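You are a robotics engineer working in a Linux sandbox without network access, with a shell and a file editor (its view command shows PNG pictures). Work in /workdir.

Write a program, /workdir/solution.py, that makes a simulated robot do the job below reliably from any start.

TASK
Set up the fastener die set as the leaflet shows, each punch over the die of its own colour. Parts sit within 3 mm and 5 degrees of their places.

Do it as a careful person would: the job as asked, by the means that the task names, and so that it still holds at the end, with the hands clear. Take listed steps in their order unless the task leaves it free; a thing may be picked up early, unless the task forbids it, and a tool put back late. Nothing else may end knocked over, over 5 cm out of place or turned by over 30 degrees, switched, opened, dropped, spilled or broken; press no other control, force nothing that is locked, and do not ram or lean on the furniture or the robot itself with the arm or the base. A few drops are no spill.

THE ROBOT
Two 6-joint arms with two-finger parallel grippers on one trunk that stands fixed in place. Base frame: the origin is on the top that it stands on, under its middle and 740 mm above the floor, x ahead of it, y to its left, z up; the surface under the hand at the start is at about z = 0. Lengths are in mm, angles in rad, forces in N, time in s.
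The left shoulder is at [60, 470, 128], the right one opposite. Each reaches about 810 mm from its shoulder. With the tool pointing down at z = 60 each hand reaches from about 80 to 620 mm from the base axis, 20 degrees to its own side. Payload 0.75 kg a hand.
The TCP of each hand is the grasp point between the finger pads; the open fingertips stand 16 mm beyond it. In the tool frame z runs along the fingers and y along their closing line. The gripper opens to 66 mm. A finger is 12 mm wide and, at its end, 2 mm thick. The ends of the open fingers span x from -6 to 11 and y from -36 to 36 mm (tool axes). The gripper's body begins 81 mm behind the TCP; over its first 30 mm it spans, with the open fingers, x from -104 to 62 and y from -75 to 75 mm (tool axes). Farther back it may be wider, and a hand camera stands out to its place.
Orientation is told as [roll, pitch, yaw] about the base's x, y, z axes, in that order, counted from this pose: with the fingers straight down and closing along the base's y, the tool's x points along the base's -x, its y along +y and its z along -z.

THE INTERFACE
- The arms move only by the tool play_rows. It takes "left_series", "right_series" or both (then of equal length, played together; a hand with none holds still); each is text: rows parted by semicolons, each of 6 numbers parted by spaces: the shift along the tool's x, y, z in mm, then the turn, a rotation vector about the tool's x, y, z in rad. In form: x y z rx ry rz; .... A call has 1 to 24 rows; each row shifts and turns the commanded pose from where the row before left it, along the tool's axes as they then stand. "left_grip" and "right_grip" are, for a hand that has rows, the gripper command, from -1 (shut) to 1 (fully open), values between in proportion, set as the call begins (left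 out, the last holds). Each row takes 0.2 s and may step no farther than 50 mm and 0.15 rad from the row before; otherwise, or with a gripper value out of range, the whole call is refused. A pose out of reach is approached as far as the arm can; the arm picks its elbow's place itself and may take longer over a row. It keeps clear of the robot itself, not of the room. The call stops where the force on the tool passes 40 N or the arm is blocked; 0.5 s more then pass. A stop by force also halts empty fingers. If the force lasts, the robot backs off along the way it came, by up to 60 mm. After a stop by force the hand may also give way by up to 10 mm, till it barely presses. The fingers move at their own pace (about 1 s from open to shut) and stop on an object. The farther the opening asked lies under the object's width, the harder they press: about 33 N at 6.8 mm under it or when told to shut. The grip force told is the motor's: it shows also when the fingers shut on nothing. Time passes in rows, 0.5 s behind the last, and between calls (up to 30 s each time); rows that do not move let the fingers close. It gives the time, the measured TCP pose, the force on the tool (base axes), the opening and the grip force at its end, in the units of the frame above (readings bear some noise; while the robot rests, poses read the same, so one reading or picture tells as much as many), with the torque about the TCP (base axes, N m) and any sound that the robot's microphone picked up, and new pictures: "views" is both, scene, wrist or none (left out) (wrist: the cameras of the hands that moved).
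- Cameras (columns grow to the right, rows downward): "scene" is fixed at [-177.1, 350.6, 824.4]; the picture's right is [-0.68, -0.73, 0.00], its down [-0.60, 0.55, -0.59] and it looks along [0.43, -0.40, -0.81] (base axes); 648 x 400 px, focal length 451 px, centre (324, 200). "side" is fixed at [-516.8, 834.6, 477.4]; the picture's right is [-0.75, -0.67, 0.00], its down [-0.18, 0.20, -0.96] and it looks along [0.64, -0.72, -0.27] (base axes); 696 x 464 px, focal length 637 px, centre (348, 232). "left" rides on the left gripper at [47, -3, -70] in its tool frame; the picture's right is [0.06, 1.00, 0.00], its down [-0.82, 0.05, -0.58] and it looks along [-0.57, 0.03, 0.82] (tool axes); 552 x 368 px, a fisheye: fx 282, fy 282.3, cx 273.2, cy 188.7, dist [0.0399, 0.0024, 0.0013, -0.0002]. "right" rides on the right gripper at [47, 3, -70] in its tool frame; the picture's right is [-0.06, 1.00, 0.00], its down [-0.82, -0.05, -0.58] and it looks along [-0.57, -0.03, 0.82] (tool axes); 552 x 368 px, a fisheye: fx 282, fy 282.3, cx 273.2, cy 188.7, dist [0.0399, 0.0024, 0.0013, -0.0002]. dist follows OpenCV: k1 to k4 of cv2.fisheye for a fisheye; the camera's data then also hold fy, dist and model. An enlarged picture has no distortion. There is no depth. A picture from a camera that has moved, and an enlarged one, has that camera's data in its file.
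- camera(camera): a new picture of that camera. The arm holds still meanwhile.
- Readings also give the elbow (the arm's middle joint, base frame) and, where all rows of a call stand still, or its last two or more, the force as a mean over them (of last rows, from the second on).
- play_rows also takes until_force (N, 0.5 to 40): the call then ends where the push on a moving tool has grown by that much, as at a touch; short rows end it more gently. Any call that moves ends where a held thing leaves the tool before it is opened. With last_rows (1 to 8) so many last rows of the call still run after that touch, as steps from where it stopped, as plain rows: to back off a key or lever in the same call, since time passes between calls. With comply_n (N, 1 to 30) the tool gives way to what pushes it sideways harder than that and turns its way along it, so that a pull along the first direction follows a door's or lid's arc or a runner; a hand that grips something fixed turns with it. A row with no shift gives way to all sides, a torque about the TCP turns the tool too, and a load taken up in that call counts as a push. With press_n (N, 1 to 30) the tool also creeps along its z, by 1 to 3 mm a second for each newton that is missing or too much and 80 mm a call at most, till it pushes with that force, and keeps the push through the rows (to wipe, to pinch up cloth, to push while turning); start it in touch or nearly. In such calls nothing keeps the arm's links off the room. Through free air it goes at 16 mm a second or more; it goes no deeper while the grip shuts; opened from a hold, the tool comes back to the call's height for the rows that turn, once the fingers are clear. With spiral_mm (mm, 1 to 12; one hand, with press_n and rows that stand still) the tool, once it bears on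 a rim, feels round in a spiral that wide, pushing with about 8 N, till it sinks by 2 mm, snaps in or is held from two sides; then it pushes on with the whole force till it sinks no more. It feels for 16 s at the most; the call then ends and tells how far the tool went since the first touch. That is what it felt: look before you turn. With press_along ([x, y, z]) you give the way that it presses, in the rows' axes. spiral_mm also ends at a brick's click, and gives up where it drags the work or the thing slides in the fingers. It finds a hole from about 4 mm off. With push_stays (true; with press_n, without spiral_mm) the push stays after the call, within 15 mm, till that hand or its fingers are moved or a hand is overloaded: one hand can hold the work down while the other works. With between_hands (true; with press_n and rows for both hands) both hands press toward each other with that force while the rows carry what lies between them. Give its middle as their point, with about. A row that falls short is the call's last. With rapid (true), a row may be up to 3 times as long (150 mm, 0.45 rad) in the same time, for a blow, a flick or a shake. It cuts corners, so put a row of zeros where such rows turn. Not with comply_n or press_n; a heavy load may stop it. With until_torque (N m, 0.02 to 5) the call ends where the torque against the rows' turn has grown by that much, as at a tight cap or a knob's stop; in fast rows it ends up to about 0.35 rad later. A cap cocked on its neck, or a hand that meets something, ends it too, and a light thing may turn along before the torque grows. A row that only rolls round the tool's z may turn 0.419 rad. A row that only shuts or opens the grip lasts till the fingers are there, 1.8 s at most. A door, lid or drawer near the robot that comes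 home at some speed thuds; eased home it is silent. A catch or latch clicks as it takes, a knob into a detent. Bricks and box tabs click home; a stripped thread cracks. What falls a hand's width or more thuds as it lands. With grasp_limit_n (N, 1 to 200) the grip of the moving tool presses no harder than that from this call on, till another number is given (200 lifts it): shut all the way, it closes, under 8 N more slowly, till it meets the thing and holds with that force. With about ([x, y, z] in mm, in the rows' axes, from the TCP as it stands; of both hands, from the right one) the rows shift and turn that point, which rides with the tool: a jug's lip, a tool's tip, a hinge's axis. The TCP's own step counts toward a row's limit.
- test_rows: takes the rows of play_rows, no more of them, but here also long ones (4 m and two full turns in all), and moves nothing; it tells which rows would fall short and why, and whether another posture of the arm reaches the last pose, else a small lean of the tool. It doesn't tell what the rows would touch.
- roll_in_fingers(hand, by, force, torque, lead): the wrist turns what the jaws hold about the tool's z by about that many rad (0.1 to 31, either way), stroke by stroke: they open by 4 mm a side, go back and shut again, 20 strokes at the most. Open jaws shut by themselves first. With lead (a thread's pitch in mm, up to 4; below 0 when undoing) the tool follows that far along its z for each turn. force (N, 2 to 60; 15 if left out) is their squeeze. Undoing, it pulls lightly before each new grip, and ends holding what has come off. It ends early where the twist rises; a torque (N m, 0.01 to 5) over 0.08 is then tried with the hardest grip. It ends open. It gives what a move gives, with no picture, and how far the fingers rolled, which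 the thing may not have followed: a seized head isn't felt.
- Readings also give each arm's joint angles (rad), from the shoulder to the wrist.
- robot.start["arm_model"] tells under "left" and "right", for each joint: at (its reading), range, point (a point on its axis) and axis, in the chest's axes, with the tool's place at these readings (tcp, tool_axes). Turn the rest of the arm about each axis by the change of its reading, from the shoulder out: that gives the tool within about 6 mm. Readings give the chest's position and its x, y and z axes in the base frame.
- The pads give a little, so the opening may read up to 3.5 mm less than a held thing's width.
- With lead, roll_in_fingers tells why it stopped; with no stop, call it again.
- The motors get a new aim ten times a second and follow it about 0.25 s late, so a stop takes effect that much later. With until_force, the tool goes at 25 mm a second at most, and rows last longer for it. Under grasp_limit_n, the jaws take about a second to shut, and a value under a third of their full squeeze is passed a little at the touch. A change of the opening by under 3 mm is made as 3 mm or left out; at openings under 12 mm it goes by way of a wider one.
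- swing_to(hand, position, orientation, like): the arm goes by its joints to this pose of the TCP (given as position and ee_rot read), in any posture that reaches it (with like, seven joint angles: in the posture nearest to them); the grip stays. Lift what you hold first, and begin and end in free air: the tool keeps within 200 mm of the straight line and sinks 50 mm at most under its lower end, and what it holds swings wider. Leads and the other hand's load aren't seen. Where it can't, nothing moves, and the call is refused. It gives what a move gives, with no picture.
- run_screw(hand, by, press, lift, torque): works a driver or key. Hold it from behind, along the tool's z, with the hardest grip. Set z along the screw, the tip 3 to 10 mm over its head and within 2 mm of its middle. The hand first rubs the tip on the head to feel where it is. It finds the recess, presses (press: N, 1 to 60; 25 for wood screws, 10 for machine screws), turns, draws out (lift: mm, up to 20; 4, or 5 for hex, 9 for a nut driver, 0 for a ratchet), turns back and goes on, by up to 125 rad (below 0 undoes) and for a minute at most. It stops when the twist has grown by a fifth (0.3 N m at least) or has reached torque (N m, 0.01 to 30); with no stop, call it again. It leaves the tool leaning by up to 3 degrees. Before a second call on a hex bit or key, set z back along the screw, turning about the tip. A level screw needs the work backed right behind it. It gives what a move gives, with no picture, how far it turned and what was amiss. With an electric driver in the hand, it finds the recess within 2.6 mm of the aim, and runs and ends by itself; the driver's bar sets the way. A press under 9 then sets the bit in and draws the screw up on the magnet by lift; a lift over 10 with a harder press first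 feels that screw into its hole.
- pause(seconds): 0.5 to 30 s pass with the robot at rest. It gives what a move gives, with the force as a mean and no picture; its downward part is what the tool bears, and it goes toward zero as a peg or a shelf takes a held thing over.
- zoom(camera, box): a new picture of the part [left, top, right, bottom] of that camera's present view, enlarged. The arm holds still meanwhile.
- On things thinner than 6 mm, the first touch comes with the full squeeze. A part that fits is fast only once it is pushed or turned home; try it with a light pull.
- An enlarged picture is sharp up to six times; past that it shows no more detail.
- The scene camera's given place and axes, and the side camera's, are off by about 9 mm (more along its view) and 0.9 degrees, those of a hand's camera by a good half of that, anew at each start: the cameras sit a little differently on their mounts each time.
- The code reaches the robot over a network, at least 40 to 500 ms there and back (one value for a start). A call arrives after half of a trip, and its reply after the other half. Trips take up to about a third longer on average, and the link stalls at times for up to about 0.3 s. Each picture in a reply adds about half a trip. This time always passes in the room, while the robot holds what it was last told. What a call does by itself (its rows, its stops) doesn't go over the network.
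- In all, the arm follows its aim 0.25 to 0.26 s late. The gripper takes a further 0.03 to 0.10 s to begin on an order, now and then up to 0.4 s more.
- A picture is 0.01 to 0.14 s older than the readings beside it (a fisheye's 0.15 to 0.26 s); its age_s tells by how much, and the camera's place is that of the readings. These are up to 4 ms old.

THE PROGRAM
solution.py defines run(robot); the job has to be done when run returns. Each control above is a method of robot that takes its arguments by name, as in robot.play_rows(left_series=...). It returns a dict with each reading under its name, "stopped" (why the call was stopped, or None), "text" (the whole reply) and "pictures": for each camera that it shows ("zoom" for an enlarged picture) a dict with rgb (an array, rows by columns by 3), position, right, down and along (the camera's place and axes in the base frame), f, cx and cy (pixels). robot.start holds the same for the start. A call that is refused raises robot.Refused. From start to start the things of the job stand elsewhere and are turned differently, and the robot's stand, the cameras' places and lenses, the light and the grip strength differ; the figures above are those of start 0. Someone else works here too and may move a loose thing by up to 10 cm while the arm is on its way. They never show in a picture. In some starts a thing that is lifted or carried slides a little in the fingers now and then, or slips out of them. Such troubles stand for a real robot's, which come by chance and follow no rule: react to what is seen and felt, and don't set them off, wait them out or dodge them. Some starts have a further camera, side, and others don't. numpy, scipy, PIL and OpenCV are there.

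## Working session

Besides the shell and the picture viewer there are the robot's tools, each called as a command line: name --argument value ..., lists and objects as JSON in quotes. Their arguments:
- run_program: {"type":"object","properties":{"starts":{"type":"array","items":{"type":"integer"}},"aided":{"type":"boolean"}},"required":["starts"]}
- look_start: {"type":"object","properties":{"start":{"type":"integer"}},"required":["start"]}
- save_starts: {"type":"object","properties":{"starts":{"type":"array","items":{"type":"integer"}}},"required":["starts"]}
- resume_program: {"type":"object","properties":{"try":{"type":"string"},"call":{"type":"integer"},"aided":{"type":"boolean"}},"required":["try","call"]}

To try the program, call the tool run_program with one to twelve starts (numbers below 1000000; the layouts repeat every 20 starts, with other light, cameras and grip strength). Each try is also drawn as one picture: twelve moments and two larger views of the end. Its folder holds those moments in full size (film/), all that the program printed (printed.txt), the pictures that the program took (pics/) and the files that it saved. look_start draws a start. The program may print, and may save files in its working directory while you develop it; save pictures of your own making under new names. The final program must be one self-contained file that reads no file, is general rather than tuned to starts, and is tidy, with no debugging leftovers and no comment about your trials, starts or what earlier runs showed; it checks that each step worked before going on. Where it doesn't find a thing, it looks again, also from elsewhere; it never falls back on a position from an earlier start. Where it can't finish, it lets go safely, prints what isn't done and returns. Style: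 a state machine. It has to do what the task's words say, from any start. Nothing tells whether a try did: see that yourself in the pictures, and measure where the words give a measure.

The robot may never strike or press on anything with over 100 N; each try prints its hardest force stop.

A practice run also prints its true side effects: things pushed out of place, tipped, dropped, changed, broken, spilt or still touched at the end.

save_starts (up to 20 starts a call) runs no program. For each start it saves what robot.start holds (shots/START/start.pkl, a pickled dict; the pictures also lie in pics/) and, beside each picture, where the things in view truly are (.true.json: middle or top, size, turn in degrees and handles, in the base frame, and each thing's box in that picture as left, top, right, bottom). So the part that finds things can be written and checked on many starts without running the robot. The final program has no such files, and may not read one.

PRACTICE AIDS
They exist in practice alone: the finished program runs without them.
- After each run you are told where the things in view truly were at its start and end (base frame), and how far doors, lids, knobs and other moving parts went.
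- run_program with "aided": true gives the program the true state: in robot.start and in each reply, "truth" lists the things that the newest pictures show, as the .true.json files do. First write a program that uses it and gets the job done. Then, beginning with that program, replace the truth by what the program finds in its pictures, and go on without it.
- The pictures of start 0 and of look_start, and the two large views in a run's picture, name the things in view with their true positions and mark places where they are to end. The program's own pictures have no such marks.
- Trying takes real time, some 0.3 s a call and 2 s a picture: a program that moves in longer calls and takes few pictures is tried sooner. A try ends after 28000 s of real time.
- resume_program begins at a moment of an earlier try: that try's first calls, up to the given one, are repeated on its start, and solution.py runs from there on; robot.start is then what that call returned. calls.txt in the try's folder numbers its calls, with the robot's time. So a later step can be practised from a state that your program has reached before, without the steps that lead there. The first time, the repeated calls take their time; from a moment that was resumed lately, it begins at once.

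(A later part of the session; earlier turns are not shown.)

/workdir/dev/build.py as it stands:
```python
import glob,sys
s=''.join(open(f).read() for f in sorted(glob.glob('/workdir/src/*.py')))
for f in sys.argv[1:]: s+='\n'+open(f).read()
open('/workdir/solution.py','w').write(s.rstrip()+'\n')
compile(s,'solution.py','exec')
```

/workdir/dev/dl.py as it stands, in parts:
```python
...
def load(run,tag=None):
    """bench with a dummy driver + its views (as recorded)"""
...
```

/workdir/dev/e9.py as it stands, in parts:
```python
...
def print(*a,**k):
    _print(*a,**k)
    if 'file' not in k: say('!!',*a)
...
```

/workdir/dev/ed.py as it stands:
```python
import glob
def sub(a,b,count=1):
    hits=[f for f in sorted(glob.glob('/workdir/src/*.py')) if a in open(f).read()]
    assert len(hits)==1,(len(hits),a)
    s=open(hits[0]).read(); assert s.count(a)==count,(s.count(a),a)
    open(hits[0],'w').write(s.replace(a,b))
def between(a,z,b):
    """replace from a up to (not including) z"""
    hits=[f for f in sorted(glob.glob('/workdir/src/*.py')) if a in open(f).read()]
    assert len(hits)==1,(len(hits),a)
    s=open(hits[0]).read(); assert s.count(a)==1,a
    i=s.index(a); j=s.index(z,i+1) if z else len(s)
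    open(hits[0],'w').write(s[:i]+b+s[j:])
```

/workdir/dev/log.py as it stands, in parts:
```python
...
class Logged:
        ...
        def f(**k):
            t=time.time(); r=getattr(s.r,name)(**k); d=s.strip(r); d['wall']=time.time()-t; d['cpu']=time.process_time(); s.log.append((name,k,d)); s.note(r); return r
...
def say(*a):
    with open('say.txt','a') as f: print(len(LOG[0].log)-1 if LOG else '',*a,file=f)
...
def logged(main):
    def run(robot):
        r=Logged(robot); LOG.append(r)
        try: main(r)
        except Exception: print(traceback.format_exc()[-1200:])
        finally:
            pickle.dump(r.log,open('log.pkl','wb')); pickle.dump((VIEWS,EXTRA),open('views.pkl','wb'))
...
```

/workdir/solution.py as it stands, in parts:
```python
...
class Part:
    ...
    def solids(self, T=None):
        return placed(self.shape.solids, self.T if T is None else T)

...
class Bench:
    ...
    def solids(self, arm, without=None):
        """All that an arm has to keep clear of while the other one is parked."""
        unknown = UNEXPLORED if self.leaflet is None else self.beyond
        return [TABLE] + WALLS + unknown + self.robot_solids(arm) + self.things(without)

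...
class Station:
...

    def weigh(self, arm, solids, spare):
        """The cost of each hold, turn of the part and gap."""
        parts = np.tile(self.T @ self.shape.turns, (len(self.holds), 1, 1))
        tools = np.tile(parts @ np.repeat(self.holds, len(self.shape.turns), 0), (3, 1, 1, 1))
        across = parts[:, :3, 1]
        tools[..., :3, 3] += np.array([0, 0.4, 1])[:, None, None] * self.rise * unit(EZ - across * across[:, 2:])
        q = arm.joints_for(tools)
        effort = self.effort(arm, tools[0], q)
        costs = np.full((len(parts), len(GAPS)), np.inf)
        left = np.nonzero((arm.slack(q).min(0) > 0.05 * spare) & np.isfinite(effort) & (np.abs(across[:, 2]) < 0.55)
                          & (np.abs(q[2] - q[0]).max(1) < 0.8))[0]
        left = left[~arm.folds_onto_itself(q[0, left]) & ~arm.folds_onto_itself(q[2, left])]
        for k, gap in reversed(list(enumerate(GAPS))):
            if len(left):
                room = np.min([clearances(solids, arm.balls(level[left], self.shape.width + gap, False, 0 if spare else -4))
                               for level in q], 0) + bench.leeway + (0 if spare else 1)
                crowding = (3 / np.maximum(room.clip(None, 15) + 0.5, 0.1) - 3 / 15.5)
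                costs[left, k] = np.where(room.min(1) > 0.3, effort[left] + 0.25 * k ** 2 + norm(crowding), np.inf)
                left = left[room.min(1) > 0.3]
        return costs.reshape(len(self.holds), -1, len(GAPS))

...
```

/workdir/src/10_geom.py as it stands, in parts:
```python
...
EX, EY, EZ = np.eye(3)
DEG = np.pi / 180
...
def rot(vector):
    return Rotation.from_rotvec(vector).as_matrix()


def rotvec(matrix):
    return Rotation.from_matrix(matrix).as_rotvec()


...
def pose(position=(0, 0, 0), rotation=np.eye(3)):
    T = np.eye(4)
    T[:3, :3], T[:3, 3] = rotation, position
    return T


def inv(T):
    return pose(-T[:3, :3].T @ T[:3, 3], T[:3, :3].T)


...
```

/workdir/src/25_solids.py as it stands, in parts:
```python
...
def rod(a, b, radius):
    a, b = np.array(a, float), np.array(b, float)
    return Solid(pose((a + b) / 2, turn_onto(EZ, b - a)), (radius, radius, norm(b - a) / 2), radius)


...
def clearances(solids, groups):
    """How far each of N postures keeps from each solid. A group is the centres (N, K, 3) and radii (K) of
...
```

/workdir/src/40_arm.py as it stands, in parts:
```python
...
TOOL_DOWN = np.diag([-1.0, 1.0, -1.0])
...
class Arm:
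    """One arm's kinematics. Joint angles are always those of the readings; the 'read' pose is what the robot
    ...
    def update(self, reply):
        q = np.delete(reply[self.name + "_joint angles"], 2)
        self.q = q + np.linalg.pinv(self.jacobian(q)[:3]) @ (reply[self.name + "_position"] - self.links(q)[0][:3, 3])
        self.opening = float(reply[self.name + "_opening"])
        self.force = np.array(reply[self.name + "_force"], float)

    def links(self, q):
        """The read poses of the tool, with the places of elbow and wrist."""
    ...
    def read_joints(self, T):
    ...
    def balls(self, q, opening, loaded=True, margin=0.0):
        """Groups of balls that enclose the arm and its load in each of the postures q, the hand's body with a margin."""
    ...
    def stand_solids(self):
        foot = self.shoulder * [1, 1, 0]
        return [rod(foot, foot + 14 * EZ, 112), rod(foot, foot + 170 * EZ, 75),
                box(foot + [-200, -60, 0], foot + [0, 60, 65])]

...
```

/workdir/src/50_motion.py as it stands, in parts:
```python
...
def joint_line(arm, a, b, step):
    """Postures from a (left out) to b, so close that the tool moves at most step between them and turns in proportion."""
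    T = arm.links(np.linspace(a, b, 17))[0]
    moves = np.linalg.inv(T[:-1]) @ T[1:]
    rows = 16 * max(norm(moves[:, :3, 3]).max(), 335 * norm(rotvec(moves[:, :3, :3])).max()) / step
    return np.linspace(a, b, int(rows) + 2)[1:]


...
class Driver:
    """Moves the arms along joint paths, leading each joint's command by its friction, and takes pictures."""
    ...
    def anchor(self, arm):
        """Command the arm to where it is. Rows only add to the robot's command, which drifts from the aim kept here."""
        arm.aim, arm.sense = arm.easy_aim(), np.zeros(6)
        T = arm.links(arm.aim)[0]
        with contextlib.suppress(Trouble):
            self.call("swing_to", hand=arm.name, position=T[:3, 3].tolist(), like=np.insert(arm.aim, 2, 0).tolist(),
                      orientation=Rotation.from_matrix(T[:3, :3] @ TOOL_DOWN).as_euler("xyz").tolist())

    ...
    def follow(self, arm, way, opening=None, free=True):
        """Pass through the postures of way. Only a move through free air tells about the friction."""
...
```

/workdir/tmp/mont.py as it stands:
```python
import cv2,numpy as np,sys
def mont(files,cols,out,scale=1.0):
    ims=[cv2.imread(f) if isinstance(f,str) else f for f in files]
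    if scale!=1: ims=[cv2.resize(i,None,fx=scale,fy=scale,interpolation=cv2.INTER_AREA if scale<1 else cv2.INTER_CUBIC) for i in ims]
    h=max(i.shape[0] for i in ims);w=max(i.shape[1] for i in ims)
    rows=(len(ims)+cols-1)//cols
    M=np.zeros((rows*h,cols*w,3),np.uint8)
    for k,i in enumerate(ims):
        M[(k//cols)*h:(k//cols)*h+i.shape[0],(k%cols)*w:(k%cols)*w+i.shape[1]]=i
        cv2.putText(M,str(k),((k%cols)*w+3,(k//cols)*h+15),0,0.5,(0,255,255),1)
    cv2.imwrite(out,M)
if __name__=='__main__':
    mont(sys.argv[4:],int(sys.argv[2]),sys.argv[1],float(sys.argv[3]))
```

run_program --starts '[306,311,308,312,313]' --aided true

```text
start 306: the program ran to its end; ended at 389 s after 218 calls; force stops 0; side effects: none; picture: runs/015_start306/film.png
truly, at the start (base frame, mm): snap die middle [152.0, 231.0, 12.0], turned -70.0 degrees; snap punch middle [331.0, -458.0, 19.0], turned 84.0 degrees; eyelet die middle [446.0, -166.0, 12.0], turned 82.0 degrees; eyelet punch middle [246.0, -262.0, 31.0], turned 29.0 degrees; rivet die middle [143.0, -56.0, 12.0], turned 148.0 degrees; rivet punch middle [358.0, -281.0, 19.0], turned 145.0 degrees; die spring middle [229.0, -119.0, 20.0], turned 79.0 degrees; die spring middle [185.0, 56.0, 20.0], turned 160.0 degrees; punch plate middle [232.0, -318.0, 7.0], turned -42.0 degrees; plate rest middle [368.0, -368.0, 6.0], turned -45.0 degrees; punch holder middle [417.0, -276.0, 17.0], turned -45.0 degrees; leaflet middle [673.0, 305.0, 133.0], turned 135.0 degrees; leaflet middle [385.0, 108.0, 133.0], turned -45.0 degrees; reel cheek middle [693.0, 608.0, 9.0], turned 135.0 degrees
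truly, at the end (base frame, mm): snap die middle [152.0, 231.0, 12.0], turned -70.0 degrees; snap punch middle [331.0, -458.0, 19.0], turned 84.0 degrees; eyelet die middle [446.0, -166.0, 12.0], turned 82.0 degrees; eyelet punch middle [246.0, -262.0, 31.0], turned 29.0 degrees; rivet die middle [143.0, -56.0, 12.0], turned 148.0 degrees; rivet punch middle [358.0, -281.0, 19.0], turned 145.0 degrees; die spring middle [229.0, -119.0, 20.0], turned 79.0 degrees; die spring middle [185.0, 56.0, 20.0], turned 160.0 degrees; punch plate middle [232.0, -318.0, 7.0], turned -42.0 degrees; plate rest middle [368.0, -368.0, 6.0], turned -45.0 degrees; leaflet middle [385.0, 108.0, 133.0], turned -45.0 degrees; punch holder middle [417.0, -276.0, 17.0], turned -45.0 degrees
 in run
    state = getattr(self, state.name.lower())()
  File "solution.py", line 2032, in g
    r=f(self,*a,**k); after(r,self,*a,**k); return r
  File "solution.py", line 2032, in g
    r=f(self,*a,**k); after(r,self,*a,**k); return r
  File "solution.py", line 1820, in choose
    self.part, (self.take, self.stop) = due, plan_seating(bench, due)
                                             ~~~~~~~~~~~~^^^^^^^^^^^^
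  File "solution.py", line 1718, in plan_seating
    starts, seat = pick_stations(bench, part), seat_station(bench, part)
                   ~~~~~~~~~~~~~^^^^^^^^^^^^^
  File "solution.py", line 1707, in pick_stations
    return [Station(bench, part, T, rise=rise) for T in ways if T[2, 2] > -0.5 or len(ways) == 1]
            ~~~~~~~^^^^^^^^^^^^^^^^^^^^^^^^^^^
  File "solution.py", line 1611, in __init__
    self.costs = {arm: self.weigh(arm, bench.solids(arm, part), held is None) for arm in arms}
                       ~~~~~~~~~~^^^^^^^^^^^^^^^^^^^^^^^^^^^^^^^^^^^^^^^^^^^^
  File "solution.py", line 1639, in weigh
    for level in q], 0) + bench.leeway + (0 if spare else 1)
                          ^^^^^
NameError: name 'bench' is not defined. Did you mean: 'Bench'?

start 311: the program ran to its end; ended at 399 s after 233 calls; force stops 0; side effects: none; picture: runs/015_start311/film.png
truly, at the start (base frame, mm): snap die middle [357.0, 96.0, 12.0], turned -8.0 degrees; snap punch middle [476.0, -106.0, 19.0], turned 18.0 degrees; eyelet die middle [218.0, 54.0, 12.0], turned -179.0 degrees; eyelet punch middle [156.0, -132.0, 19.0], turned 143.0 degrees; rivet die middle [450.0, 96.0, 12.0], turned -106.0 degrees; rivet punch middle [430.0, -123.0, 19.0], turned -137.0 degrees; die spring middle [416.0, 12.0, 20.0], turned 131.0 degrees; die spring middle [127.0, 123.0, 20.0], turned 125.0 degrees; punch plate middle [459.0, -279.0, 7.0], turned -91.0 degrees; plate rest middle [211.0, -224.0, 6.0], turned -69.0 degrees; punch holder middle [400.0, -290.0, 17.0], turned -90.0 degrees; leaflet middle [608.0, 61.0, 133.0], turned -88.0 degrees
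truly, at the end (base frame, mm): snap die middle [357.0, 96.0, 12.0], turned -8.0 degrees; snap punch middle [476.0, -106.0, 19.0], turned 18.0 degrees; eyelet die middle [218.0, 54.0, 12.0], turned -179.0 degrees; eyelet punch middle [156.0, -132.0, 19.0], turned 143.0 degrees; rivet die middle [450.0, 96.0, 12.0], turned -106.0 degrees; rivet punch middle [430.0, -123.0, 19.0], turned -137.0 degrees; die spring middle [416.0, 12.0, 20.0], turned 131.0 degrees; die spring middle [127.0, 123.0, 20.0], turned 125.0 degrees; punch plate middle [459.0, -279.0, 7.0], turned -91.0 degrees; plate rest middle [211.0, -224.0, 6.0], turned -69.0 degrees; punch holder middle [400.0, -290.0, 17.0], turned -90.0 degrees
 in run
    state = getattr(self, state.name.lower())()
  File "solution.py", line 2032, in g
    r=f(self,*a,**k); after(r,self,*a,**k); return r
  File "solution.py", line 2032, in g
    r=f(self,*a,**k); after(r,self,*a,**k); return r
  File "solution.py", line 1820, in choose
    self.part, (self.take, self.stop) = due, plan_seating(bench, due)
                                             ~~~~~~~~~~~~^^^^^^^^^^^^
  File "solution.py", line 1718, in plan_seating
    starts, seat = pick_stations(bench, part), seat_station(bench, part)
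                   ~~~~~~~~~~~~~^^^^^^^^^^^^^
  File "solution.py", line 1707, in pick_stations
    return [Station(bench, part, T, rise=rise) for T in ways if T[2, 2] > -0.5 or len(ways) == 1]
            ~~~~~~~^^^^^^^^^^^^^^^^^^^^^^^^^^^
  File "solution.py", line 1611, in __init__
    self.costs = {arm: self.weigh(arm, bench.solids(arm, part), held is None) for arm in arms}
                       ~~~~~~~~~~^^^^^^^^^^^^^^^^^^^^^^^^^^^^^^^^^^^^^^^^^^^^
  File "solution.py", line 1639, in weigh
    for level in q], 0) + bench.leeway + (0 if spare else 1)
                          ^^^^^
NameError: name 'bench' is not defined. Did you mean: 'Bench'?

start 308: the program ran to its end; ended at 504 s after 256 calls; force stops 0; side effects: none; picture: runs/015_start308/film.png
truly, at the start (base frame, mm): snap die middle [34.0, 100.0, 12.0], turned 111.0 degrees; snap punch middle [53.0, -350.0, 19.0], turned -123.0 degrees; eyelet die middle [284.0, 34.0, 12.0], turned 146.0 degrees; eyelet punch middle [110.0, 23.0, 31.0], turned 100.0 degrees; rivet die middle [163.0, 244.0, 12.0], turned -13.0 degrees; rivet punch middle [181.0, -4.0, 19.0], turned -22.0 degrees; die spring middle [163.0, 168.0, 20.0], turned -33.0 degrees; die spring middle [-47.0, 163.0, 20.0], turned 10.0 degrees; punch plate middle [69.0, -119.0, 18.0], turned -19.0 degrees; punch holder middle [200.0, -240.0, 17.0], turned -90.0 degrees; plate rest middle [100.0, -270.0, 6.0], turned -90.0 degrees
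truly, at the end (base frame, mm): snap die middle [34.0, 100.0, 12.0], turned 111.0 degrees; snap punch middle [53.0, -350.0, 19.0], turned -123.0 degrees; eyelet die middle [284.0, 34.0, 12.0], turned 146.0 degrees; eyelet punch middle [110.0, 23.0, 31.0], turned 100.0 degrees; rivet die middle [163.0, 244.0, 12.0], turned -13.0 degrees; rivet punch middle [181.0, -4.0, 19.0], turned -22.0 degrees; die spring middle [163.0, 168.0, 20.0], turned -33.0 degrees; die spring middle [-47.0, 163.0, 20.0], turned 10.0 degrees; punch plate middle [69.0, -119.0, 18.0], turned -19.0 degrees; leaflet middle [434.0, -83.0, 133.0], turned -96.0 degrees

    state = getattr(self, state.name.lower())()
  File "solution.py", line 2032, in g
    r=f(self,*a,**k); after(r,self,*a,**k); return r
  File "solution.py", line 2032, in g
    r=f(self,*a,**k); after(r,self,*a,**k); return r
  File "solution.py", line 1826, in choose
    self.part, (self.take, self.stop) = part, plan_clearing(bench, part)
                                              ~~~~~~~~~~~~~^^^^^^^^^^^^^
  File "solution.py", line 1727, in plan_clearing
    starts, seat = pick_stations(bench, part), seat_station(bench, part)
                   ~~~~~~~~~~~~~^^^^^^^^^^^^^
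  File "solution.py", line 1707, in pick_stations
    return [Station(bench, part, T, rise=rise) for T in ways if T[2, 2] > -0.5 or len(ways) == 1]
            ~~~~~~~^^^^^^^^^^^^^^^^^^^^^^^^^^^
  File "solution.py", line 1611, in __init__
    self.costs = {arm: self.weigh(arm, bench.solids(arm, part), held is None) for arm in arms}
                       ~~~~~~~~~~^^^^^^^^^^^^^^^^^^^^^^^^^^^^^^^^^^^^^^^^^^^^
  File "solution.py", line 1639, in weigh
    for level in q], 0) + bench.leeway + (0 if spare else 1)
                          ^^^^^
NameError: name 'bench' is not defined. Did you mean: 'Bench'?

start 312: the program ran to its end; ended at 378 s after 224 calls; force stops 0; side effects: none; picture: runs/015_start312/film.png
truly, at the start (base frame, mm): snap die middle [387.0, 138.0, 12.0], turned 114.0 degrees; snap punch middle [235.0, -223.0, 19.0], turned -11.0 degrees; eyelet die middle [260.0, -28.0, 12.0], turned 134.0 degrees; eyelet punch middle [222.0, -133.0, 19.0], turned 176.0 degrees; rivet die middle [185.0, -63.0, 12.0], turned 64.0 degrees; rivet punch middle [314.0, -159.0, 31.0], turned -40.0 degrees; die spring middle [176.0, 6.0, 20.0], turned 133.0 degrees; die spring middle [259.0, 104.0, 20.0], turned -101.0 degrees; punch plate middle [267.0, -326.0, 15.0], turned 171.0 degrees; plate rest middle [329.0, -295.0, 6.0], turned -86.0 degrees; punch holder middle [400.0, -290.0, 17.0], turned -90.0 degrees; leaflet middle [633.0, -56.0, 133.0], turned -101.0 degrees
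truly, at the end (base frame, mm): snap die middle [387.0, 138.0, 12.0], turned 114.0 degrees; snap punch middle [235.0, -223.0, 19.0], turned -11.0 degrees; eyelet die middle [260.0, -28.0, 12.0], turned 134.0 degrees; eyelet punch middle [222.0, -133.0, 19.0], turned 176.0 degrees; rivet die middle [185.0, -63.0, 12.0], turned 64.0 degrees; rivet punch middle [314.0, -159.0, 31.0], turned -40.0 degrees; die spring middle [176.0, 6.0, 20.0], turned 133.0 degrees; die spring middle [259.0, 104.0, 20.0], turned -101.0 degrees; punch plate middle [267.0, -326.0, 15.0], turned 171.0 degrees; leaflet middle [633.0, -56.0, 133.0], turned -101.0 degrees; punch holder middle [400.0, -290.0, 17.0], turned -90.0 degrees; plate rest middle [329.0, -295.0, 6.0], turned -86.0 degrees
 in run
    state = getattr(self, state.name.lower())()
  File "solution.py", line 2032, in g
    r=f(self,*a,**k); after(r,self,*a,**k); return r
  File "solution.py", line 2032, in g
    r=f(self,*a,**k); after(r,self,*a,**k); return r
  File "solution.py", line 1820, in choose
    self.part, (self.take, self.stop) = due, plan_seating(bench, due)
                                             ~~~~~~~~~~~~^^^^^^^^^^^^
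  File "solution.py", line 1718, in plan_seating
    starts, seat = pick_stations(bench, part), seat_station(bench, part)
                   ~~~~~~~~~~~~~^^^^^^^^^^^^^
  File "solution.py", line 1707, in pick_stations
    return [Station(bench, part, T, rise=rise) for T in ways if T[2, 2] > -0.5 or len(ways) == 1]
            ~~~~~~~^^^^^^^^^^^^^^^^^^^^^^^^^^^
  File "solution.py", line 1611, in __init__
    self.costs = {arm: self.weigh(arm, bench.solids(arm, part), held is None) for arm in arms}
                       ~~~~~~~~~~^^^^^^^^^^^^^^^^^^^^^^^^^^^^^^^^^^^^^^^^^^^^
  File "solution.py", line 1639, in weigh
    for level in q], 0) + bench.leeway + (0 if spare else 1)
                          ^^^^^
NameError: name 'bench' is not defined. Did you mean: 'Bench'?

start 313: the program ran to its end; ended at 403 s after 221 calls; force stops 0; side effects: none; picture: runs/015_start313/film.png
truly, at the start (base frame, mm): snap die middle [416.0, -46.0, 12.0], turned -128.0 degrees; snap punch middle [-235.0, 286.0, 19.0], turned 125.0 degrees; eyelet die middle [127.0, -7.0, 12.0], turned 100.0 degrees; eyelet punch middle [104.0, -53.0, 19.0], turned -90.0 degrees; rivet die middle [245.0, -42.0, 12.0], turned 44.0 degrees; rivet punch middle [-67.0, 100.0, 19.0], turned -141.0 degrees; die spring middle [153.0, -105.0, 20.0], turned -58.0 degrees; die spring middle [279.0, -238.0, 20.0], turned 100.0 degrees; punch plate middle [83.0, 252.0, 13.0], turned 25.0 degrees
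truly, at the end (base frame, mm): snap die middle [416.0, -46.0, 12.0], turned -128.0 degrees; snap punch middle [-235.0, 286.0, 19.0], turned 125.0 degrees; eyelet die middle [127.0, -7.0, 12.0], turned 100.0 degrees; eyelet punch middle [104.0, -53.0, 19.0], turned -90.0 degrees; rivet die middle [245.0, -42.0, 12.0], turned 44.0 degrees; rivet punch middle [-67.0, 100.0, 19.0], turned -141.0 degrees; die spring middle [153.0, -105.0, 20.0], turned -58.0 degrees; die spring middle [279.0, -238.0, 20.0], turned 100.0 degrees; punch plate middle [83.0, 252.0, 13.0], turned 25.0 degrees; punch holder middle [-134.0, 205.0, 17.0], turned 135.0 degrees; plate rest middle [-85.0, 297.0, 6.0], turned 135.0 degrees; leaflet middle [-116.0, -149.0, 133.0], turned 126.0 degrees
 in run
    state = getattr(self, state.name.lower())()
  File "solution.py", line 2032, in g
    r=f(self,*a,**k); after(r,self,*a,**k); return r
  File "solution.py", line 2032, in g
    r=f(self,*a,**k); after(r,self,*a,**k); return r
  File "solution.py", line 1820, in choose
    self.part, (self.take, self.stop) = due, plan_seating(bench, due)
                                             ~~~~~~~~~~~~^^^^^^^^^^^^
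  File "solution.py", line 1718, in plan_seating
    starts, seat = pick_stations(bench, part), seat_station(bench, part)
                   ~~~~~~~~~~~~~^^^^^^^^^^^^^
  File "solution.py", line 1707, in pick_stations
    return [Station(bench, part, T, rise=rise) for T in ways if T[2, 2] > -0.5 or len(ways) == 1]
            ~~~~~~~^^^^^^^^^^^^^^^^^^^^^^^^^^^
  File "solution.py", line 1611, in __init__
    self.costs = {arm: self.weigh(arm, bench.solids(arm, part), held is None) for arm in arms}
                       ~~~~~~~~~~^^^^^^^^^^^^^^^^^^^^^^^^^^^^^^^^^^^^^^^^^^^^
  File "solution.py", line 1639, in weigh
    for level in q], 0) + bench.leeway + (0 if spare else 1)
                          ^^^^^
NameError: name 'bench' is not defined. Did you mean: 'Bench'?
```

```bash
cd /workdir && cat > tmp/e1.py <<'EOF'
exec(open('dev/ed.py').read())
sub("self.weigh(arm, bench.solids(arm, part), held is None)","self.weigh(arm, bench.solids(arm, part), held is None, bench.leeway)")
sub("def weigh(self, arm, solids, spare):","def weigh(self, arm, solids, spare, leeway):")
sub("0) + bench.leeway + (0","0) + leeway + (0")
EOF
python tmp/e1.py; cat >> dev/build.py <<'EOF'
import dis,builtins,types
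_src=open('/workdir/solution.py').read(); _code=compile(_src,'solution.py','exec'); _g={}; exec(_code,_g)
def _walk(c):
    for i in dis.get_instructions(c):
        if i.opname=='LOAD_GLOBAL' and i.argval not in _g and not hasattr(builtins,i.argval): print('UNDEFINED',i.argval,c.co_name)
    for k in c.co_consts:
        if isinstance(k,types.CodeType): _walk(k)
_walk(_code)
EOF
sed -i "s/except Exception: print(traceback.format_exc()\[-1200:\])/except Exception: say(traceback.format_exc()); print('CRASH',traceback.format_exc()[-150:])/" dev/log.py
python dev/build.py dev/log.py dev/e9.py; for r in runs/015_*; do echo $r; grep -E "finish|recog|found|==|!!" $r/say.txt | grep -v "finish\|recog" | cut -c1-150; done | head -60
```

```text
runs/015_start306
0 == FIND_BASE  t=0 cpu=0
9 == CALIBRATE  t=11 cpu=3
53 == SURVEY  t=119 cpu=7
126 == CALIBRATE  t=227 cpu=11
156 == FIND_PARTS  t=293 cpu=13
218   found snap die [143. 232.  11.] 0 eyelet die [ 442. -162.   11.] 0 rivet die [137. -56.  11.] 0 left spring [177.  57.  19.] 179 right spring [ 
218 == CHOOSE  t=388 cpu=23
218 !!  in run
    return [Station(bench, part, T, rise=rise) for T in ways if T[2, 2] > -0.5 or len(ways) == 1]
runs/015_start308
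0 == FIND_BASE  t=0 cpu=0
9 == CALIBRATE  t=9 cpu=3
57 == SURVEY  t=144 cpu=8
132 == CALIBRATE  t=276 cpu=12
164 == FIND_PARTS  t=350 cpu=15
256   found snap die [38. 99. 12.] 0 eyelet die [288.  34.  11.] 0 rivet die [166. 244.  11.] 0 left spring [-44. 162.  20.] 179 right spring [167. 16
256 == CHOOSE  t=503 cpu=29
256 !! 
    return [Station(bench, part, T, rise=rise) for T in ways if T[2, 2] > -0.5 or len(ways) == 1]
runs/015_start311
0 == FIND_BASE  t=0 cpu=0
9 == CALIBRATE  t=9 cpu=3
55 == SURVEY  t=128 cpu=7
139 == CALIBRATE  t=253 cpu=12
169 == FIND_PARTS  t=312 cpu=14
233   found snap die [358.  94.  11.] 0 eyelet die [217.  53.  11.] 0 rivet die [451.  93.  11.] 0 left spring [127. 123.  20.] 0 right spring [416.  
233 == CHOOSE  t=398 cpu=24
233 !!  in run
    return [Station(bench, part, T, rise=rise) for T in ways if T[2, 2] > -0.5 or len(ways) == 1]
runs/015_start312
0 == FIND_BASE  t=0 cpu=0
9 == CALIBRATE  t=9 cpu=3
63 == SURVEY  t=142 cpu=7
135 == CALIBRATE  t=240 cpu=12
175 == FIND_PARTS  t=324 cpu=15
224   found snap die [388. 140.  12.] 0 eyelet die [262. -26.  12.] 0 rivet die [187. -62.  12.] 0 left spring [260. 106.  20.] 0 right spring [178.  
224 == CHOOSE  t=375 cpu=30
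224 !!  in run
    return [Station(bench, part, T, rise=rise) for T in ways if T[2, 2] > -0.5 or len(ways) == 1]
runs/015_start313
0 == FIND_BASE  t=0 cpu=0
9 == CALIBRATE  t=10 cpu=2
55 == SURVEY  t=122 cpu=6
120 == CALIBRATE  t=217 cpu=10
149 == FIND_PARTS  t=281 cpu=14
221   found snap die [416. -42.  13.] 0 eyelet die [128.  -7.  12.] 0 rivet die [246. -40.  12.] 0 left spring [ 154. -104.   20.] 0 right spring [ 28
221 == CHOOSE  t=402 cpu=25
221 !!  in run
    return [Station(bench, part, T, rise=rise) for T in ways if T[2, 2] > -0.5 or len(ways) == 1]
```

```bash
cd /workdir && cat > tmp/fin.py <<'EOF'
import re,sys,glob,numpy as np
np.set_printoptions(precision=2,suppress=True,linewidth=200)
D={}; S={}
for r in sys.argv[1:]:
    last=[]
    for l in open(r+'/say.txt'):
        m=re.search(r'finish (\w+) (\d) \[.*?\] \[(.*)\]',l)
        if m: last.append((m[1],int(m[2]),np.array(m[3].split(),float)))
        m=re.search(r"recog .* (\d+) (None|\((?:np.float64\()?([\d.]+)\)?, '(.*)'\))",l)
        if m:
            if m[4]:
                k={'die':2,'punch':4,'spring':3}[m[4].split()[1]]; f=[x for x in last if x[1]==k][0]
                D.setdefault((f[0],k),[]).append(np.r_[f[2],float(m[3])])
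            last=[]
for k,v in sorted(D.items()): v=np.array(v); print(k,len(v),'light',np.percentile(v[:,0],[0,50,100]),'warm',np.percentile(v[:,2],[0,50,100]),'sup',np.percentile(v[:,3],[0,50]))
EOF
python tmp/fin.py runs/015_*
```

```text
('black', 2) 5 light [-1.02 -0.95 -0.91] warm [-0.02  0.    0.  ] sup [0.68 0.82]
('black', 4) 6 light [-0.79 -0.74 -0.71] warm [-0.01  0.    0.01] sup [0.66 0.78]
('blue', 3) 10 light [-0.58 -0.55 -0.5 ] warm [-0.35 -0.33 -0.32] sup [0.85 0.88]
('brass', 2) 5 light [-0.36 -0.31 -0.23] warm [0.38 0.39 0.45] sup [0.76 0.81]
('brass', 4) 5 light [-0.36 -0.12  0.02] warm [0.33 0.34 0.39] sup [0.67 0.77]
('silver', 2) 5 light [-0.04 -0.01  0.05] warm [0.   0.01 0.02] sup [0.78 0.83]
('silver', 4) 5 light [0.   0.02 0.15] warm [0.01 0.01 0.02] sup [0.75 0.78]
```

run_program --starts '[306,311,308,312,313]' --aided true

```text
start 306: the program ran to its end; ended at 1128 s after 620 calls; force stops 0; side effects: none; picture: runs/016_start306/film.png
truly, at the start (base frame, mm): snap die middle [152.0, 231.0, 12.0], turned -70.0 degrees; snap punch middle [331.0, -458.0, 19.0], turned 84.0 degrees; eyelet die middle [446.0, -166.0, 12.0], turned 82.0 degrees; eyelet punch middle [246.0, -262.0, 31.0], turned 29.0 degrees; rivet die middle [143.0, -56.0, 12.0], turned 148.0 degrees; rivet punch middle [358.0, -281.0, 19.0], turned 145.0 degrees; die spring middle [229.0, -119.0, 20.0], turned 79.0 degrees; die spring middle [185.0, 56.0, 20.0], turned 160.0 degrees; punch plate middle [232.0, -318.0, 7.0], turned -42.0 degrees; plate rest middle [368.0, -368.0, 6.0], turned -45.0 degrees; punch holder middle [417.0, -276.0, 17.0], turned -45.0 degrees; leaflet middle [673.0, 305.0, 133.0], turned 135.0 degrees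; leaflet middle [385.0, 108.0, 133.0], turned -45.0 degrees; reel cheek middle [693.0, 608.0, 9.0], turned 135.0 degrees
truly, at the end (base frame, mm): snap die middle [167.0, -153.0, 24.0], turned -49.0 degrees; snap punch middle [167.0, -153.0, 72.0], turned -164.0 degrees; eyelet die middle [191.0, -177.0, 24.0], turned 152.0 degrees; eyelet punch middle [191.0, -177.0, 72.0], turned 80.0 degrees; rivet die middle [215.0, -201.0, 24.0], turned 63.0 degrees; rivet punch middle [215.0, -201.0, 72.0], turned -141.0 degrees; die spring middle [239.0, -225.0, 42.0], turned 119.0 degrees; die spring middle [143.0, -129.0, 42.0], turned 82.0 degrees; punch plate middle [191.0, -177.0, 69.0], turned 135.0 degrees; plate rest middle [368.0, -368.0, 6.0], turned -45.0 degrees; punch holder middle [417.0, -276.0, 17.0], turned -45.0 degrees; leaflet middle [385.0, 108.0, 133.0], turned -45.0 degrees
APPROACH: the left spring is not where it was
The die set is set up.

start 311: the program ran to its end; ended at 1211 s after 718 calls; force stops 0; side effects: none; picture: runs/016_start311/film.png
truly, at the start (base frame, mm): snap die middle [357.0, 96.0, 12.0], turned -8.0 degrees; snap punch middle [476.0, -106.0, 19.0], turned 18.0 degrees; eyelet die middle [218.0, 54.0, 12.0], turned -179.0 degrees; eyelet punch middle [156.0, -132.0, 19.0], turned 143.0 degrees; rivet die middle [450.0, 96.0, 12.0], turned -106.0 degrees; rivet punch middle [430.0, -123.0, 19.0], turned -137.0 degrees; die spring middle [416.0, 12.0, 20.0], turned 131.0 degrees; die spring middle [127.0, 123.0, 20.0], turned 125.0 degrees; punch plate middle [459.0, -279.0, 7.0], turned -91.0 degrees; plate rest middle [211.0, -224.0, 6.0], turned -69.0 degrees; punch holder middle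 [400.0, -290.0, 17.0], turned -90.0 degrees; leaflet middle [608.0, 61.0, 133.0], turned -88.0 degrees
truly, at the end (base frame, mm): snap die middle [310.0, -26.0, 24.0], turned 126.0 degrees; snap punch middle [310.0, -26.0, 72.0], turned 33.0 degrees; eyelet die middle [310.0, -60.0, 24.0], turned 168.0 degrees; eyelet punch middle [310.0, -60.0, 72.0], turned 8.0 degrees; rivet die middle [310.0, -94.0, 24.0], turned -173.0 degrees; rivet punch middle [310.0, -95.0, 72.0], turned -2.0 degrees; die spring middle [310.0, -128.0, 42.0], turned -127.0 degrees; die spring middle [310.0, 8.0, 42.0], turned 180.0 degrees; punch plate middle [310.0, -60.0, 69.0], turned -90.0 degrees; punch holder middle [400.0, -290.0, 17.0], turned -90.0 degrees; plate rest middle [211.0, -224.0, 6.0], turned -69.0 degrees
CARRY: the right arm was stopped: stopped in row 8 (right hand): the held thing left the tool; the commanded pose is now the measured one
The die set is set up.

start 308: the program ran to its end; ended at 3860 s after 2114 calls; force stops 0; side effects: none; picture: runs/016_start308/film.png
truly, at the start (base frame, mm): snap die middle [34.0, 100.0, 12.0], turned 111.0 degrees; snap punch middle [53.0, -350.0, 19.0], turned -123.0 degrees; eyelet die middle [284.0, 34.0, 12.0], turned 146.0 degrees; eyelet punch middle [110.0, 23.0, 31.0], turned 100.0 degrees; rivet die middle [163.0, 244.0, 12.0], turned -13.0 degrees; rivet punch middle [181.0, -4.0, 19.0], turned -22.0 degrees; die spring middle [163.0, 168.0, 20.0], turned -33.0 degrees; die spring middle [-47.0, 163.0, 20.0], turned 10.0 degrees; punch plate middle [69.0, -119.0, 18.0], turned -19.0 degrees; punch holder middle [200.0, -240.0, 17.0], turned -90.0 degrees; plate rest middle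 [100.0, -270.0, 6.0], turned -90.0 degrees
truly, at the end (base frame, mm): snap die middle [110.0, 24.0, 24.0], turned -98.0 degrees; snap punch middle [53.0, -350.0, 19.0], turned -123.0 degrees; eyelet die middle [110.0, -10.0, 24.0], turned 149.0 degrees; eyelet punch middle [235.0, -31.0, 19.0], turned 86.0 degrees; rivet die middle [110.0, -44.0, 24.0], turned -31.0 degrees; rivet punch middle [215.0, -89.0, 19.0], turned -28.0 degrees; die spring middle [110.0, -78.0, 42.0], turned -169.0 degrees; die spring middle [110.0, 58.0, 42.0], turned 38.0 degrees; punch plate middle [110.0, -10.0, 69.0], turned -90.0 degrees; punch holder middle [200.0, -240.0, 17.0], turned -90.0 degrees; plate rest middle [100.0, -270.0, 6.0], turned -90.0 degrees
No way was found to bring the punch plate to its seat.
GRASP: the right arm was stopped: out of reach
APPROACH: the right arm was stopped: out of reach
GRASP: the right arm was stopped: out of reach
APPROACH: the right arm was stopped: out of reach
APPROACH: the right arm was stopped: out of reach
APPROACH: the right arm was stopped: out of reach
APPROACH: the right arm was stopped: out of reach
APPROACH: the right arm was stopped: out of reach
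APPROACH: the right arm was stopped: out of reach
APPROACH: the right arm was stopped: out of reach
APPROACH: the right arm was stopped: out of reach
APPROACH: the right arm was stopped: out of reach
APPROACH: the right arm was stopped: out of reach
APPROACH: the right arm was stopped: stopped in row 21 (right hand): the arm was blocked (arm near the robot's body); the commanded pose is now the measured one
GRASP: the right arm was stopped: stopped in row 7 (right hand): the arm was blocked (arm near the robot's body); the commanded pose is now the measured one
APPROACH: the right arm was stopped: stopped in row 17 (right hand): the arm was blocked (arm near the robot's body); the commanded pose is now the measured one
APPROACH: the right arm was stopped: out of reach
APPROACH: the right arm was stopped: out of reach
APPROACH: the right arm was stopped: out of reach
APPROACH: the right arm was stopped: out of reach
APPROACH: the right arm was stopped: out of reach
APPROACH: the right arm was stopped: out of reach
APPROACH: the right arm was stopped: out of reach
APPROACH: the right arm was stopped: out of reach
APPROACH: the right arm was stopped: out of reach
APPROACH: the right arm was stopped: out of reach
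APPROACH: the right arm was stopped: out of reach
APPROACH: the right arm was stopped: out of reach
APPROACH: the right arm was stopped: out of reach
APPROACH: the right arm was stopped: out of reach
Not in place: snap punch, eyelet punch, rivet punch.

start 312: the program ran to its end; ended at 932 s after 559 calls; force stops 0; side effects: none; picture: runs/016_start312/film.png
truly, at the start (base frame, mm): snap die middle [387.0, 138.0, 12.0], turned 114.0 degrees; snap punch middle [235.0, -223.0, 19.0], turned -11.0 degrees; eyelet die middle [260.0, -28.0, 12.0], turned 134.0 degrees; eyelet punch middle [222.0, -133.0, 19.0], turned 176.0 degrees; rivet die middle [185.0, -63.0, 12.0], turned 64.0 degrees; rivet punch middle [314.0, -159.0, 31.0], turned -40.0 degrees; die spring middle [176.0, 6.0, 20.0], turned 133.0 degrees; die spring middle [259.0, 104.0, 20.0], turned -101.0 degrees; punch plate middle [267.0, -326.0, 15.0], turned 171.0 degrees; plate rest middle [329.0, -295.0, 6.0], turned -86.0 degrees; punch holder middle [400.0, -290.0, 17.0], turned -90.0 degrees; leaflet middle [633.0, -56.0, 133.0], turned -101.0 degrees
truly, at the end (base frame, mm): snap die middle [310.0, -26.0, 24.0], turned -108.0 degrees; snap punch middle [311.0, -26.0, 72.0], turned 4.0 degrees; eyelet die middle [310.0, -60.0, 24.0], turned 28.0 degrees; eyelet punch middle [311.0, -60.0, 72.0], turned 175.0 degrees; rivet die middle [310.0, -94.0, 24.0], turned -86.0 degrees; rivet punch middle [311.0, -94.0, 72.0], turned -20.0 degrees; die spring middle [310.0, -128.0, 42.0], turned 128.0 degrees; die spring middle [310.0, 8.0, 42.0], turned -97.0 degrees; punch plate middle [310.0, -60.0, 69.0], turned 90.0 degrees; plate rest middle [329.0, -295.0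, 6.0], turned -86.0 degrees; punch holder middle [400.0, -290.0, 17.0], turned -90.0 degrees
The die set is set up.

start 313: the program ran to its end; ended at 1250 s after 674 calls; force stops 0; side effects: none; picture: runs/016_start313/film.png
truly, at the start (base frame, mm): snap die middle [416.0, -46.0, 12.0], turned -128.0 degrees; snap punch middle [-235.0, 286.0, 19.0], turned 125.0 degrees; eyelet die middle [127.0, -7.0, 12.0], turned 100.0 degrees; eyelet punch middle [104.0, -53.0, 19.0], turned -90.0 degrees; rivet die middle [245.0, -42.0, 12.0], turned 44.0 degrees; rivet punch middle [-67.0, 100.0, 19.0], turned -141.0 degrees; die spring middle [153.0, -105.0, 20.0], turned -58.0 degrees; die spring middle [279.0, -238.0, 20.0], turned 100.0 degrees; punch plate middle [83.0, 252.0, 13.0], turned 25.0 degrees
truly, at the end (base frame, mm): snap die middle [116.0, 82.0, 24.0], turned -101.0 degrees; snap punch middle [116.0, 82.0, 72.0], turned -158.0 degrees; eyelet die middle [92.0, 106.0, 24.0], turned -29.0 degrees; eyelet punch middle [92.0, 106.0, 72.0], turned -87.0 degrees; rivet die middle [68.0, 130.0, 24.0], turned -102.0 degrees; rivet punch middle [68.0, 130.0, 72.0], turned 0.0 degrees; die spring middle [44.0, 154.0, 42.0], turned 163.0 degrees; die spring middle [140.0, 58.0, 42.0], turned 150.0 degrees; punch plate middle [92.0, 106.0, 69.0], turned 135.0 degrees
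INSERT: the snap die did not slide into its seat
INSERT: the snap die did not slide into its seat
RECOVER: the right arm did not get where it was sent
The die set is set up.
```

```bash
cd /workdir && cat > tmp/h.py <<'EOF'
exec(open('dev/dl.py').read())
for run in sys.argv[1:]:
    L=pickle.load(open('runs/'+run+'/log.pkl','rb')); a=Arm('right',L[0][2]); k0=0
    for i,(n,k,d) in enumerate(L):
        if n=='play_rows' and ('out of reach' in d['text'] or 'blocked' in d['text']):
            a.update(d); T=a.links(a.q)[0]; B=a.balls(a.q[None],66); S=a.stand_solids()+[rod(a.shoulder,a.links(a.q)[1],1)]
            print(i,a.q,(T[:3,3]-a.shoulder*[1,1,0]).round(),clearances(S,B[:3])[0].round())
            if k0<2 or 'blocked' in d['text'] and k0<15: print([l[:500] for l in d['text'].split('\n') if 'reach' in l or 'blocked' in l])
            k0+=1
EOF
python tmp/h.py 016_start308; grep -E "plan |No way" runs/016_start308/say.txt | head -24 | cut -c1-100
```

```text
589 [1.6  0.01 2.37 0.02 1.55 0.02] [ -8. 127.  69.] [25. 25. 25. 25.]
["right hand out of reach, approached as far as the arm can: row 5 (row 5: the arm would meet the robot's body; short by 5.0 mm and 0.0 rad)"]
644 [ 1.65 -0.33  2.44  0.11  1.49  0.2 ] [-32. 127. 100.] [25. 23. 25. 25.]
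["right hand out of reach, approached as far as the arm can: row 7 (row 7: the arm would meet the robot's body; short by 12.0 mm and 0.035 rad)"]
700 [ 1.49 -0.34  2.48  0.08  1.43  0.12] [ -6. 126.  87.] [25. 11. 25. 25.]
755 [ 1.76  0.04  2.31 -0.07  1.64 -0.01] [-12. 135.  83.] [25. 25. 25. 25.]
807 [ 1.98 -0.07  2.36 -0.18  1.7  -0.18] [-14. 121. 104.] [25. 17. 25. 25.]
848 [ 1.38 -0.07  2.35  0.14  1.65  0.14] [ -5. 128.  97.] [25. 25. 25. 25.]
900 [ 2.18 -0.08  2.39 -0.3   1.55 -0.22] [-26. 139.  85.] [25. 25. 25. 25.]
951 [ 1.82 -0.34  2.47 -0.05  1.4  -0.24] [-23. 133.  87.] [25. 18. 25. 25.]
997 [ 1.22 -0.31  2.44  0.22  1.49 -2.67] [  3. 136. 100.] [25. 19. 25. 25.]
1052 [ 1.61 -0.3   2.46 -0.15  1.46  2.57] [ 24. 126.  89.] [25. 15. 25. 25.]
1095 [ 1.84 -0.17  2.38  0.01  1.62  0.1 ] [-34. 117. 101.] [25. 25. 25. 25.]
1144 [ 1.94 -0.29  2.44 -0.1   1.42  2.62] [-33. 139.  87.] [25. 25. 25. 25.]
1201 [ 1.27 -0.37  2.48  0.17  1.43  0.29] [  6. 132.  93.] [25. 20. 25. 25.]
1253 [ 1.58 -0.17  2.4   0.02  1.52 -0.04] [ -6. 129.  86.] [25. 25. 25. 25.]
["stopped in row 21 (right hand): the arm was blocked (arm near the robot's body); the commanded pose is now the measured one"]
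1308 [ 1.55 -0.08  2.47  0.05  1.38  0.04] [ -7. 123.  51.] [23. 24. 25. 25.]
["stopped in row 7 (right hand): the arm was blocked (arm near the robot's body); the commanded pose is now the measured one"]
1359 [ 1.6  -0.21  2.35  0.03  1.65  0.02] [ -9. 128. 113.] [25. 25. 25. 25.]
1406 [ 1.21 -0.21  2.41  0.24  1.62  0.28] [ -2. 126. 106.] [25. 17. 25. 25.]
1466 [ 1.94 -0.14  2.47 -0.42  1.47 -0.32] [ 31. 144.  82.] [25. 25. 25. 25.]
1520 [ 1.5  -0.3   2.43  0.08  1.49 -2.49] [ -6. 131.  96.] [25. 20. 25. 25.]
1578 [1.45 0.01 2.32 0.11 1.68 0.1 ] [ -7. 129.  93.] [25. 25. 25. 25.]
1633 [ 2.34 -0.1   2.4  -0.39  1.54 -0.49] [-40. 149.  90.] [25. 25. 25. 25.]
1685 [ 1.39 -0.22  2.41  0.15  1.58  0.18] [ -7. 126. 101.] [25. 24. 25. 25.]
1732 [ 2.24 -0.2   2.45 -0.32  1.62 -0.35] [-17. 121. 105.] [25.  9. 25. 25.]
1783 [ 1.22 -0.06  2.38  0.23  1.56  0.16] [  2. 138.  84.] [25. 25. 25. 25.]
1833 [ 2.12 -0.2   2.38 -0.14  1.51 -0.28] [-52. 136.  94.] [25. 25. 25. 25.]
1886 [ 1.95 -0.23  2.46 -0.11  1.39 -0.2 ] [-31. 134.  74.] [25. 25. 25. 25.]
1938 [ 2.   -0.32  2.5  -0.28  1.41 -0.48] [ -1. 136.  87.] [25. 17. 25. 25.]
2011 [ 0.97 -0.31  2.46  0.3   1.48  0.39] [ 24. 137.  99.] [25. 24. 25. 25.]
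2064 [ 1.2  -0.23  2.42  0.25  1.64 -2.84] [ -6. 121. 110.] [25. 14. 25. 25.]
2112 [ 0.94 -0.18  2.44  0.35  1.52  0.56] [ 19. 144.  93.] [25. 25. 25. 25.]
262   plan eyelet punch right beta -5 open 35.0 stop [240. -30.  19.]
294   plan snap die left beta -5 open 36.0 stop None
324   plan eyelet die left beta 0 open 36.0 stop None
352   plan rivet die left beta 0 open 36.0 stop None
386   plan left spring left beta 0 open 37.6 stop None
426   plan right spring left beta -15 open 37.6 stop None
479   plan rivet punch right beta 0 open 35.0 stop [220. -90.  19.]
507 !! No way was found to bring the punch plate to its seat.
543   plan punch plate right beta 0 open 58.0 stop None
584   plan snap punch right beta 45 open 35.0 stop None
642   plan snap punch right beta 25 open 35.0 stop None
694   plan snap punch right beta 25 open 35.0 stop None
752   plan snap punch right beta 50 open 35.0 stop None
804   plan snap punch right beta 50 open 35.0 stop None
846   plan snap punch right beta 45 open 35.0 stop None
897   plan snap punch right beta 50 open 35.0 stop None
948   plan snap punch right beta 25 open 35.0 stop None
995   plan snap punch right beta -29 open 35.0 stop None
1049   plan snap punch right beta -29 open 35.0 stop None
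1093   plan snap punch right beta 40 open 35.0 stop None
1142   plan snap punch right beta -29 open 35.0 stop None
1197   plan snap punch right beta 25 open 35.0 stop None
1251   plan snap punch right beta 35 open 35.0 stop None
1302   plan snap punch right beta 35 open 35.0 stop None
```

```bash
cd /workdir && cat > dev/e11.py <<'EOF'
def main(robot):
    d=Driver(robot); a=d.arms[1]; out=[]
    def P(az,r,z,lean,yaw):
        return pose(a.shoulder*[1,1,0],rot(az*DEG*EZ))@pose((r,0,z),rot(lean*DEG*EY)@TOOL_DOWN@rot(yaw*DEG*EZ))
    for op in (66,25):
      for az in (90,0,45,135) if op==25 else (90,):
        S=P(az,230,330,20,0)
        d.follow(a,joint_line(a,a.q,a.read_joints(S),40),op); d.anchor(a); S=a.links(a.aim)[0]
        for z,lean,yaw in itertools.product((25,40,60,90,130,180),(0,20,40,60,75),(0,45,90,135,170) if az==90 and op==25 else (0,90)):
            if az!=90 and lean not in (20,60): continue
            A,B=P(az,230,z,lean,yaw),P(az,70,z,lean,yaw)
            rows=[np.r_[M[:3,3],rotvec(M[:3,:3])] for M in (inv(S)@A,inv(A)@B)]
            t=robot.test_rows(right_series='; '.join(' '.join('%.4f'%v for v in r) for r in rows))['text']
            say(op,az,z,lean,yaw,'|',' '.join(l for l in t.split('\n') if not l.startswith('truth'))[:400])
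run=logged(main)
EOF
python dev/build.py dev/log.py dev/e11.py
```

```text
(no output)
```

run_program --starts '[308]' --aided true

```text
start 308: the program ran to its end; ended at 31 s after 63 calls; force stops 0; side effects: none; picture: runs/017_start308/film.png
truly, at the start (base frame, mm): snap die middle [34.0, 100.0, 12.0], turned 111.0 degrees; snap punch middle [53.0, -350.0, 19.0], turned -123.0 degrees; eyelet die middle [284.0, 34.0, 12.0], turned 146.0 degrees; eyelet punch middle [110.0, 23.0, 31.0], turned 100.0 degrees; rivet die middle [163.0, 244.0, 12.0], turned -13.0 degrees; rivet punch middle [181.0, -4.0, 19.0], turned -22.0 degrees; die spring middle [163.0, 168.0, 20.0], turned -33.0 degrees; die spring middle [-47.0, 163.0, 20.0], turned 10.0 degrees; punch plate middle [69.0, -119.0, 18.0], turned -19.0 degrees; punch holder middle [200.0, -240.0, 17.0], turned -90.0 degrees; plate rest middle [100.0, -270.0, 6.0], turned -90.0 degrees
truly, at the end (base frame, mm): snap die middle [34.0, 100.0, 12.0], turned 111.0 degrees; snap punch middle [53.0, -350.0, 19.0], turned -123.0 degrees; eyelet die middle [284.0, 34.0, 12.0], turned 146.0 degrees; eyelet punch middle [110.0, 23.0, 31.0], turned 100.0 degrees; rivet die middle [163.0, 244.0, 12.0], turned -13.0 degrees; rivet punch middle [181.0, -4.0, 19.0], turned -22.0 degrees; die spring middle [163.0, 168.0, 20.0], turned -33.0 degrees; die spring middle [-47.0, 163.0, 20.0], turned 10.0 degrees; punch plate middle [69.0, -119.0, 18.0], turned -19.0 degrees; plate rest middle [100.0, -270.0, 6.0], turned -90.0 degrees; punch holder middle [200.0, -240.0, 17.0], turned -90.0 degrees
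CRASH    raise Trouble(f"the {arm.name} arm was stopped: {reply['stopped'] or 'out of reach'}")
<run_path>.Trouble: the right arm was stopped: out of reach
```

```bash
cd /workdir && sed -n '1,2p;13,16p' runs/017_start308/say.txt | cut -c1-450; python - <<'EOF'
import pickle
L=pickle.load(open('runs/017_start308/log.pkl','rb'))
for n,k,d in L[1:3]+L[-1:]: print(n,[l[:300] for l in d['text'].split('\n') if 'reach' in l or l.startswith(('right_pos','right_joint'))])
EOF
```

```text
3 66 90 25 0 0 | right hand would fall short: row 2 (row 2: the arm would meet the robot's body; short by 66.0 mm and 0.0 rad; no clear posture reaches the last pose from here)
4 66 90 25 0 90 | right hand would fall short: row 2 (row 2: the arm would meet the robot's body; short by 101.0 mm and 0.0 rad; no clear posture reaches the last pose from here)
15 66 90 40 20 0 | right hand would fall short: row 2 (row 2: the arm would meet the robot's body; short by 53.0 mm and 0.0 rad; no clear posture reaches the last pose from here)
16 66 90 40 20 90 | right hand would fall short: row 2 (row 2: the arm would meet the robot's body; short by 83.0 mm and 0.0 rad; no clear posture reaches the last pose from here)
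17 66 90 40 40 0 | right hand would fall short: row 2 (row 2: the arm would meet the robot's body; short by 58.0 mm and 0.0 rad; no clear posture reaches the last pose from here)
18 66 90 40 40 90 | right hand would fall short: row 2 (row 2: the arm would meet the robot's body; short by 79.0 mm and 0.0 rad; no clear posture reaches the last pose from here)
play_rows ['right_position: [60.2, -240.9, 328.4]', 'right_joint angles: [1.576, -0.173, 0.0, 1.464, -0.009, 2.189, 0.003]']
swing_to ['right_position: [59.0, -241.5, 328.6]', 'right_joint angles: [1.578, -0.173, 0.0, 1.464, -0.005, 2.192, 0.003]']
play_rows ['right_position: [58.6, -241.2, 328.9]', 'right_joint angles: [1.574, -0.173, 0.0, 1.463, 0.003, 2.192, 0.002]', 'right hand out of reach, approached as far as the arm can: row 2 (row 2: joint 5 at its end (1 is at the shoulder); short by 3.0 mm and 0.017 rad)']
```

```bash
cd /workdir && sed -i 's/S=P(az,230,330,20,0)/S=P(az,240,290,-10,0)/' dev/e11.py && python dev/build.py dev/log.py dev/e11.py
```

```text
(no output)
```

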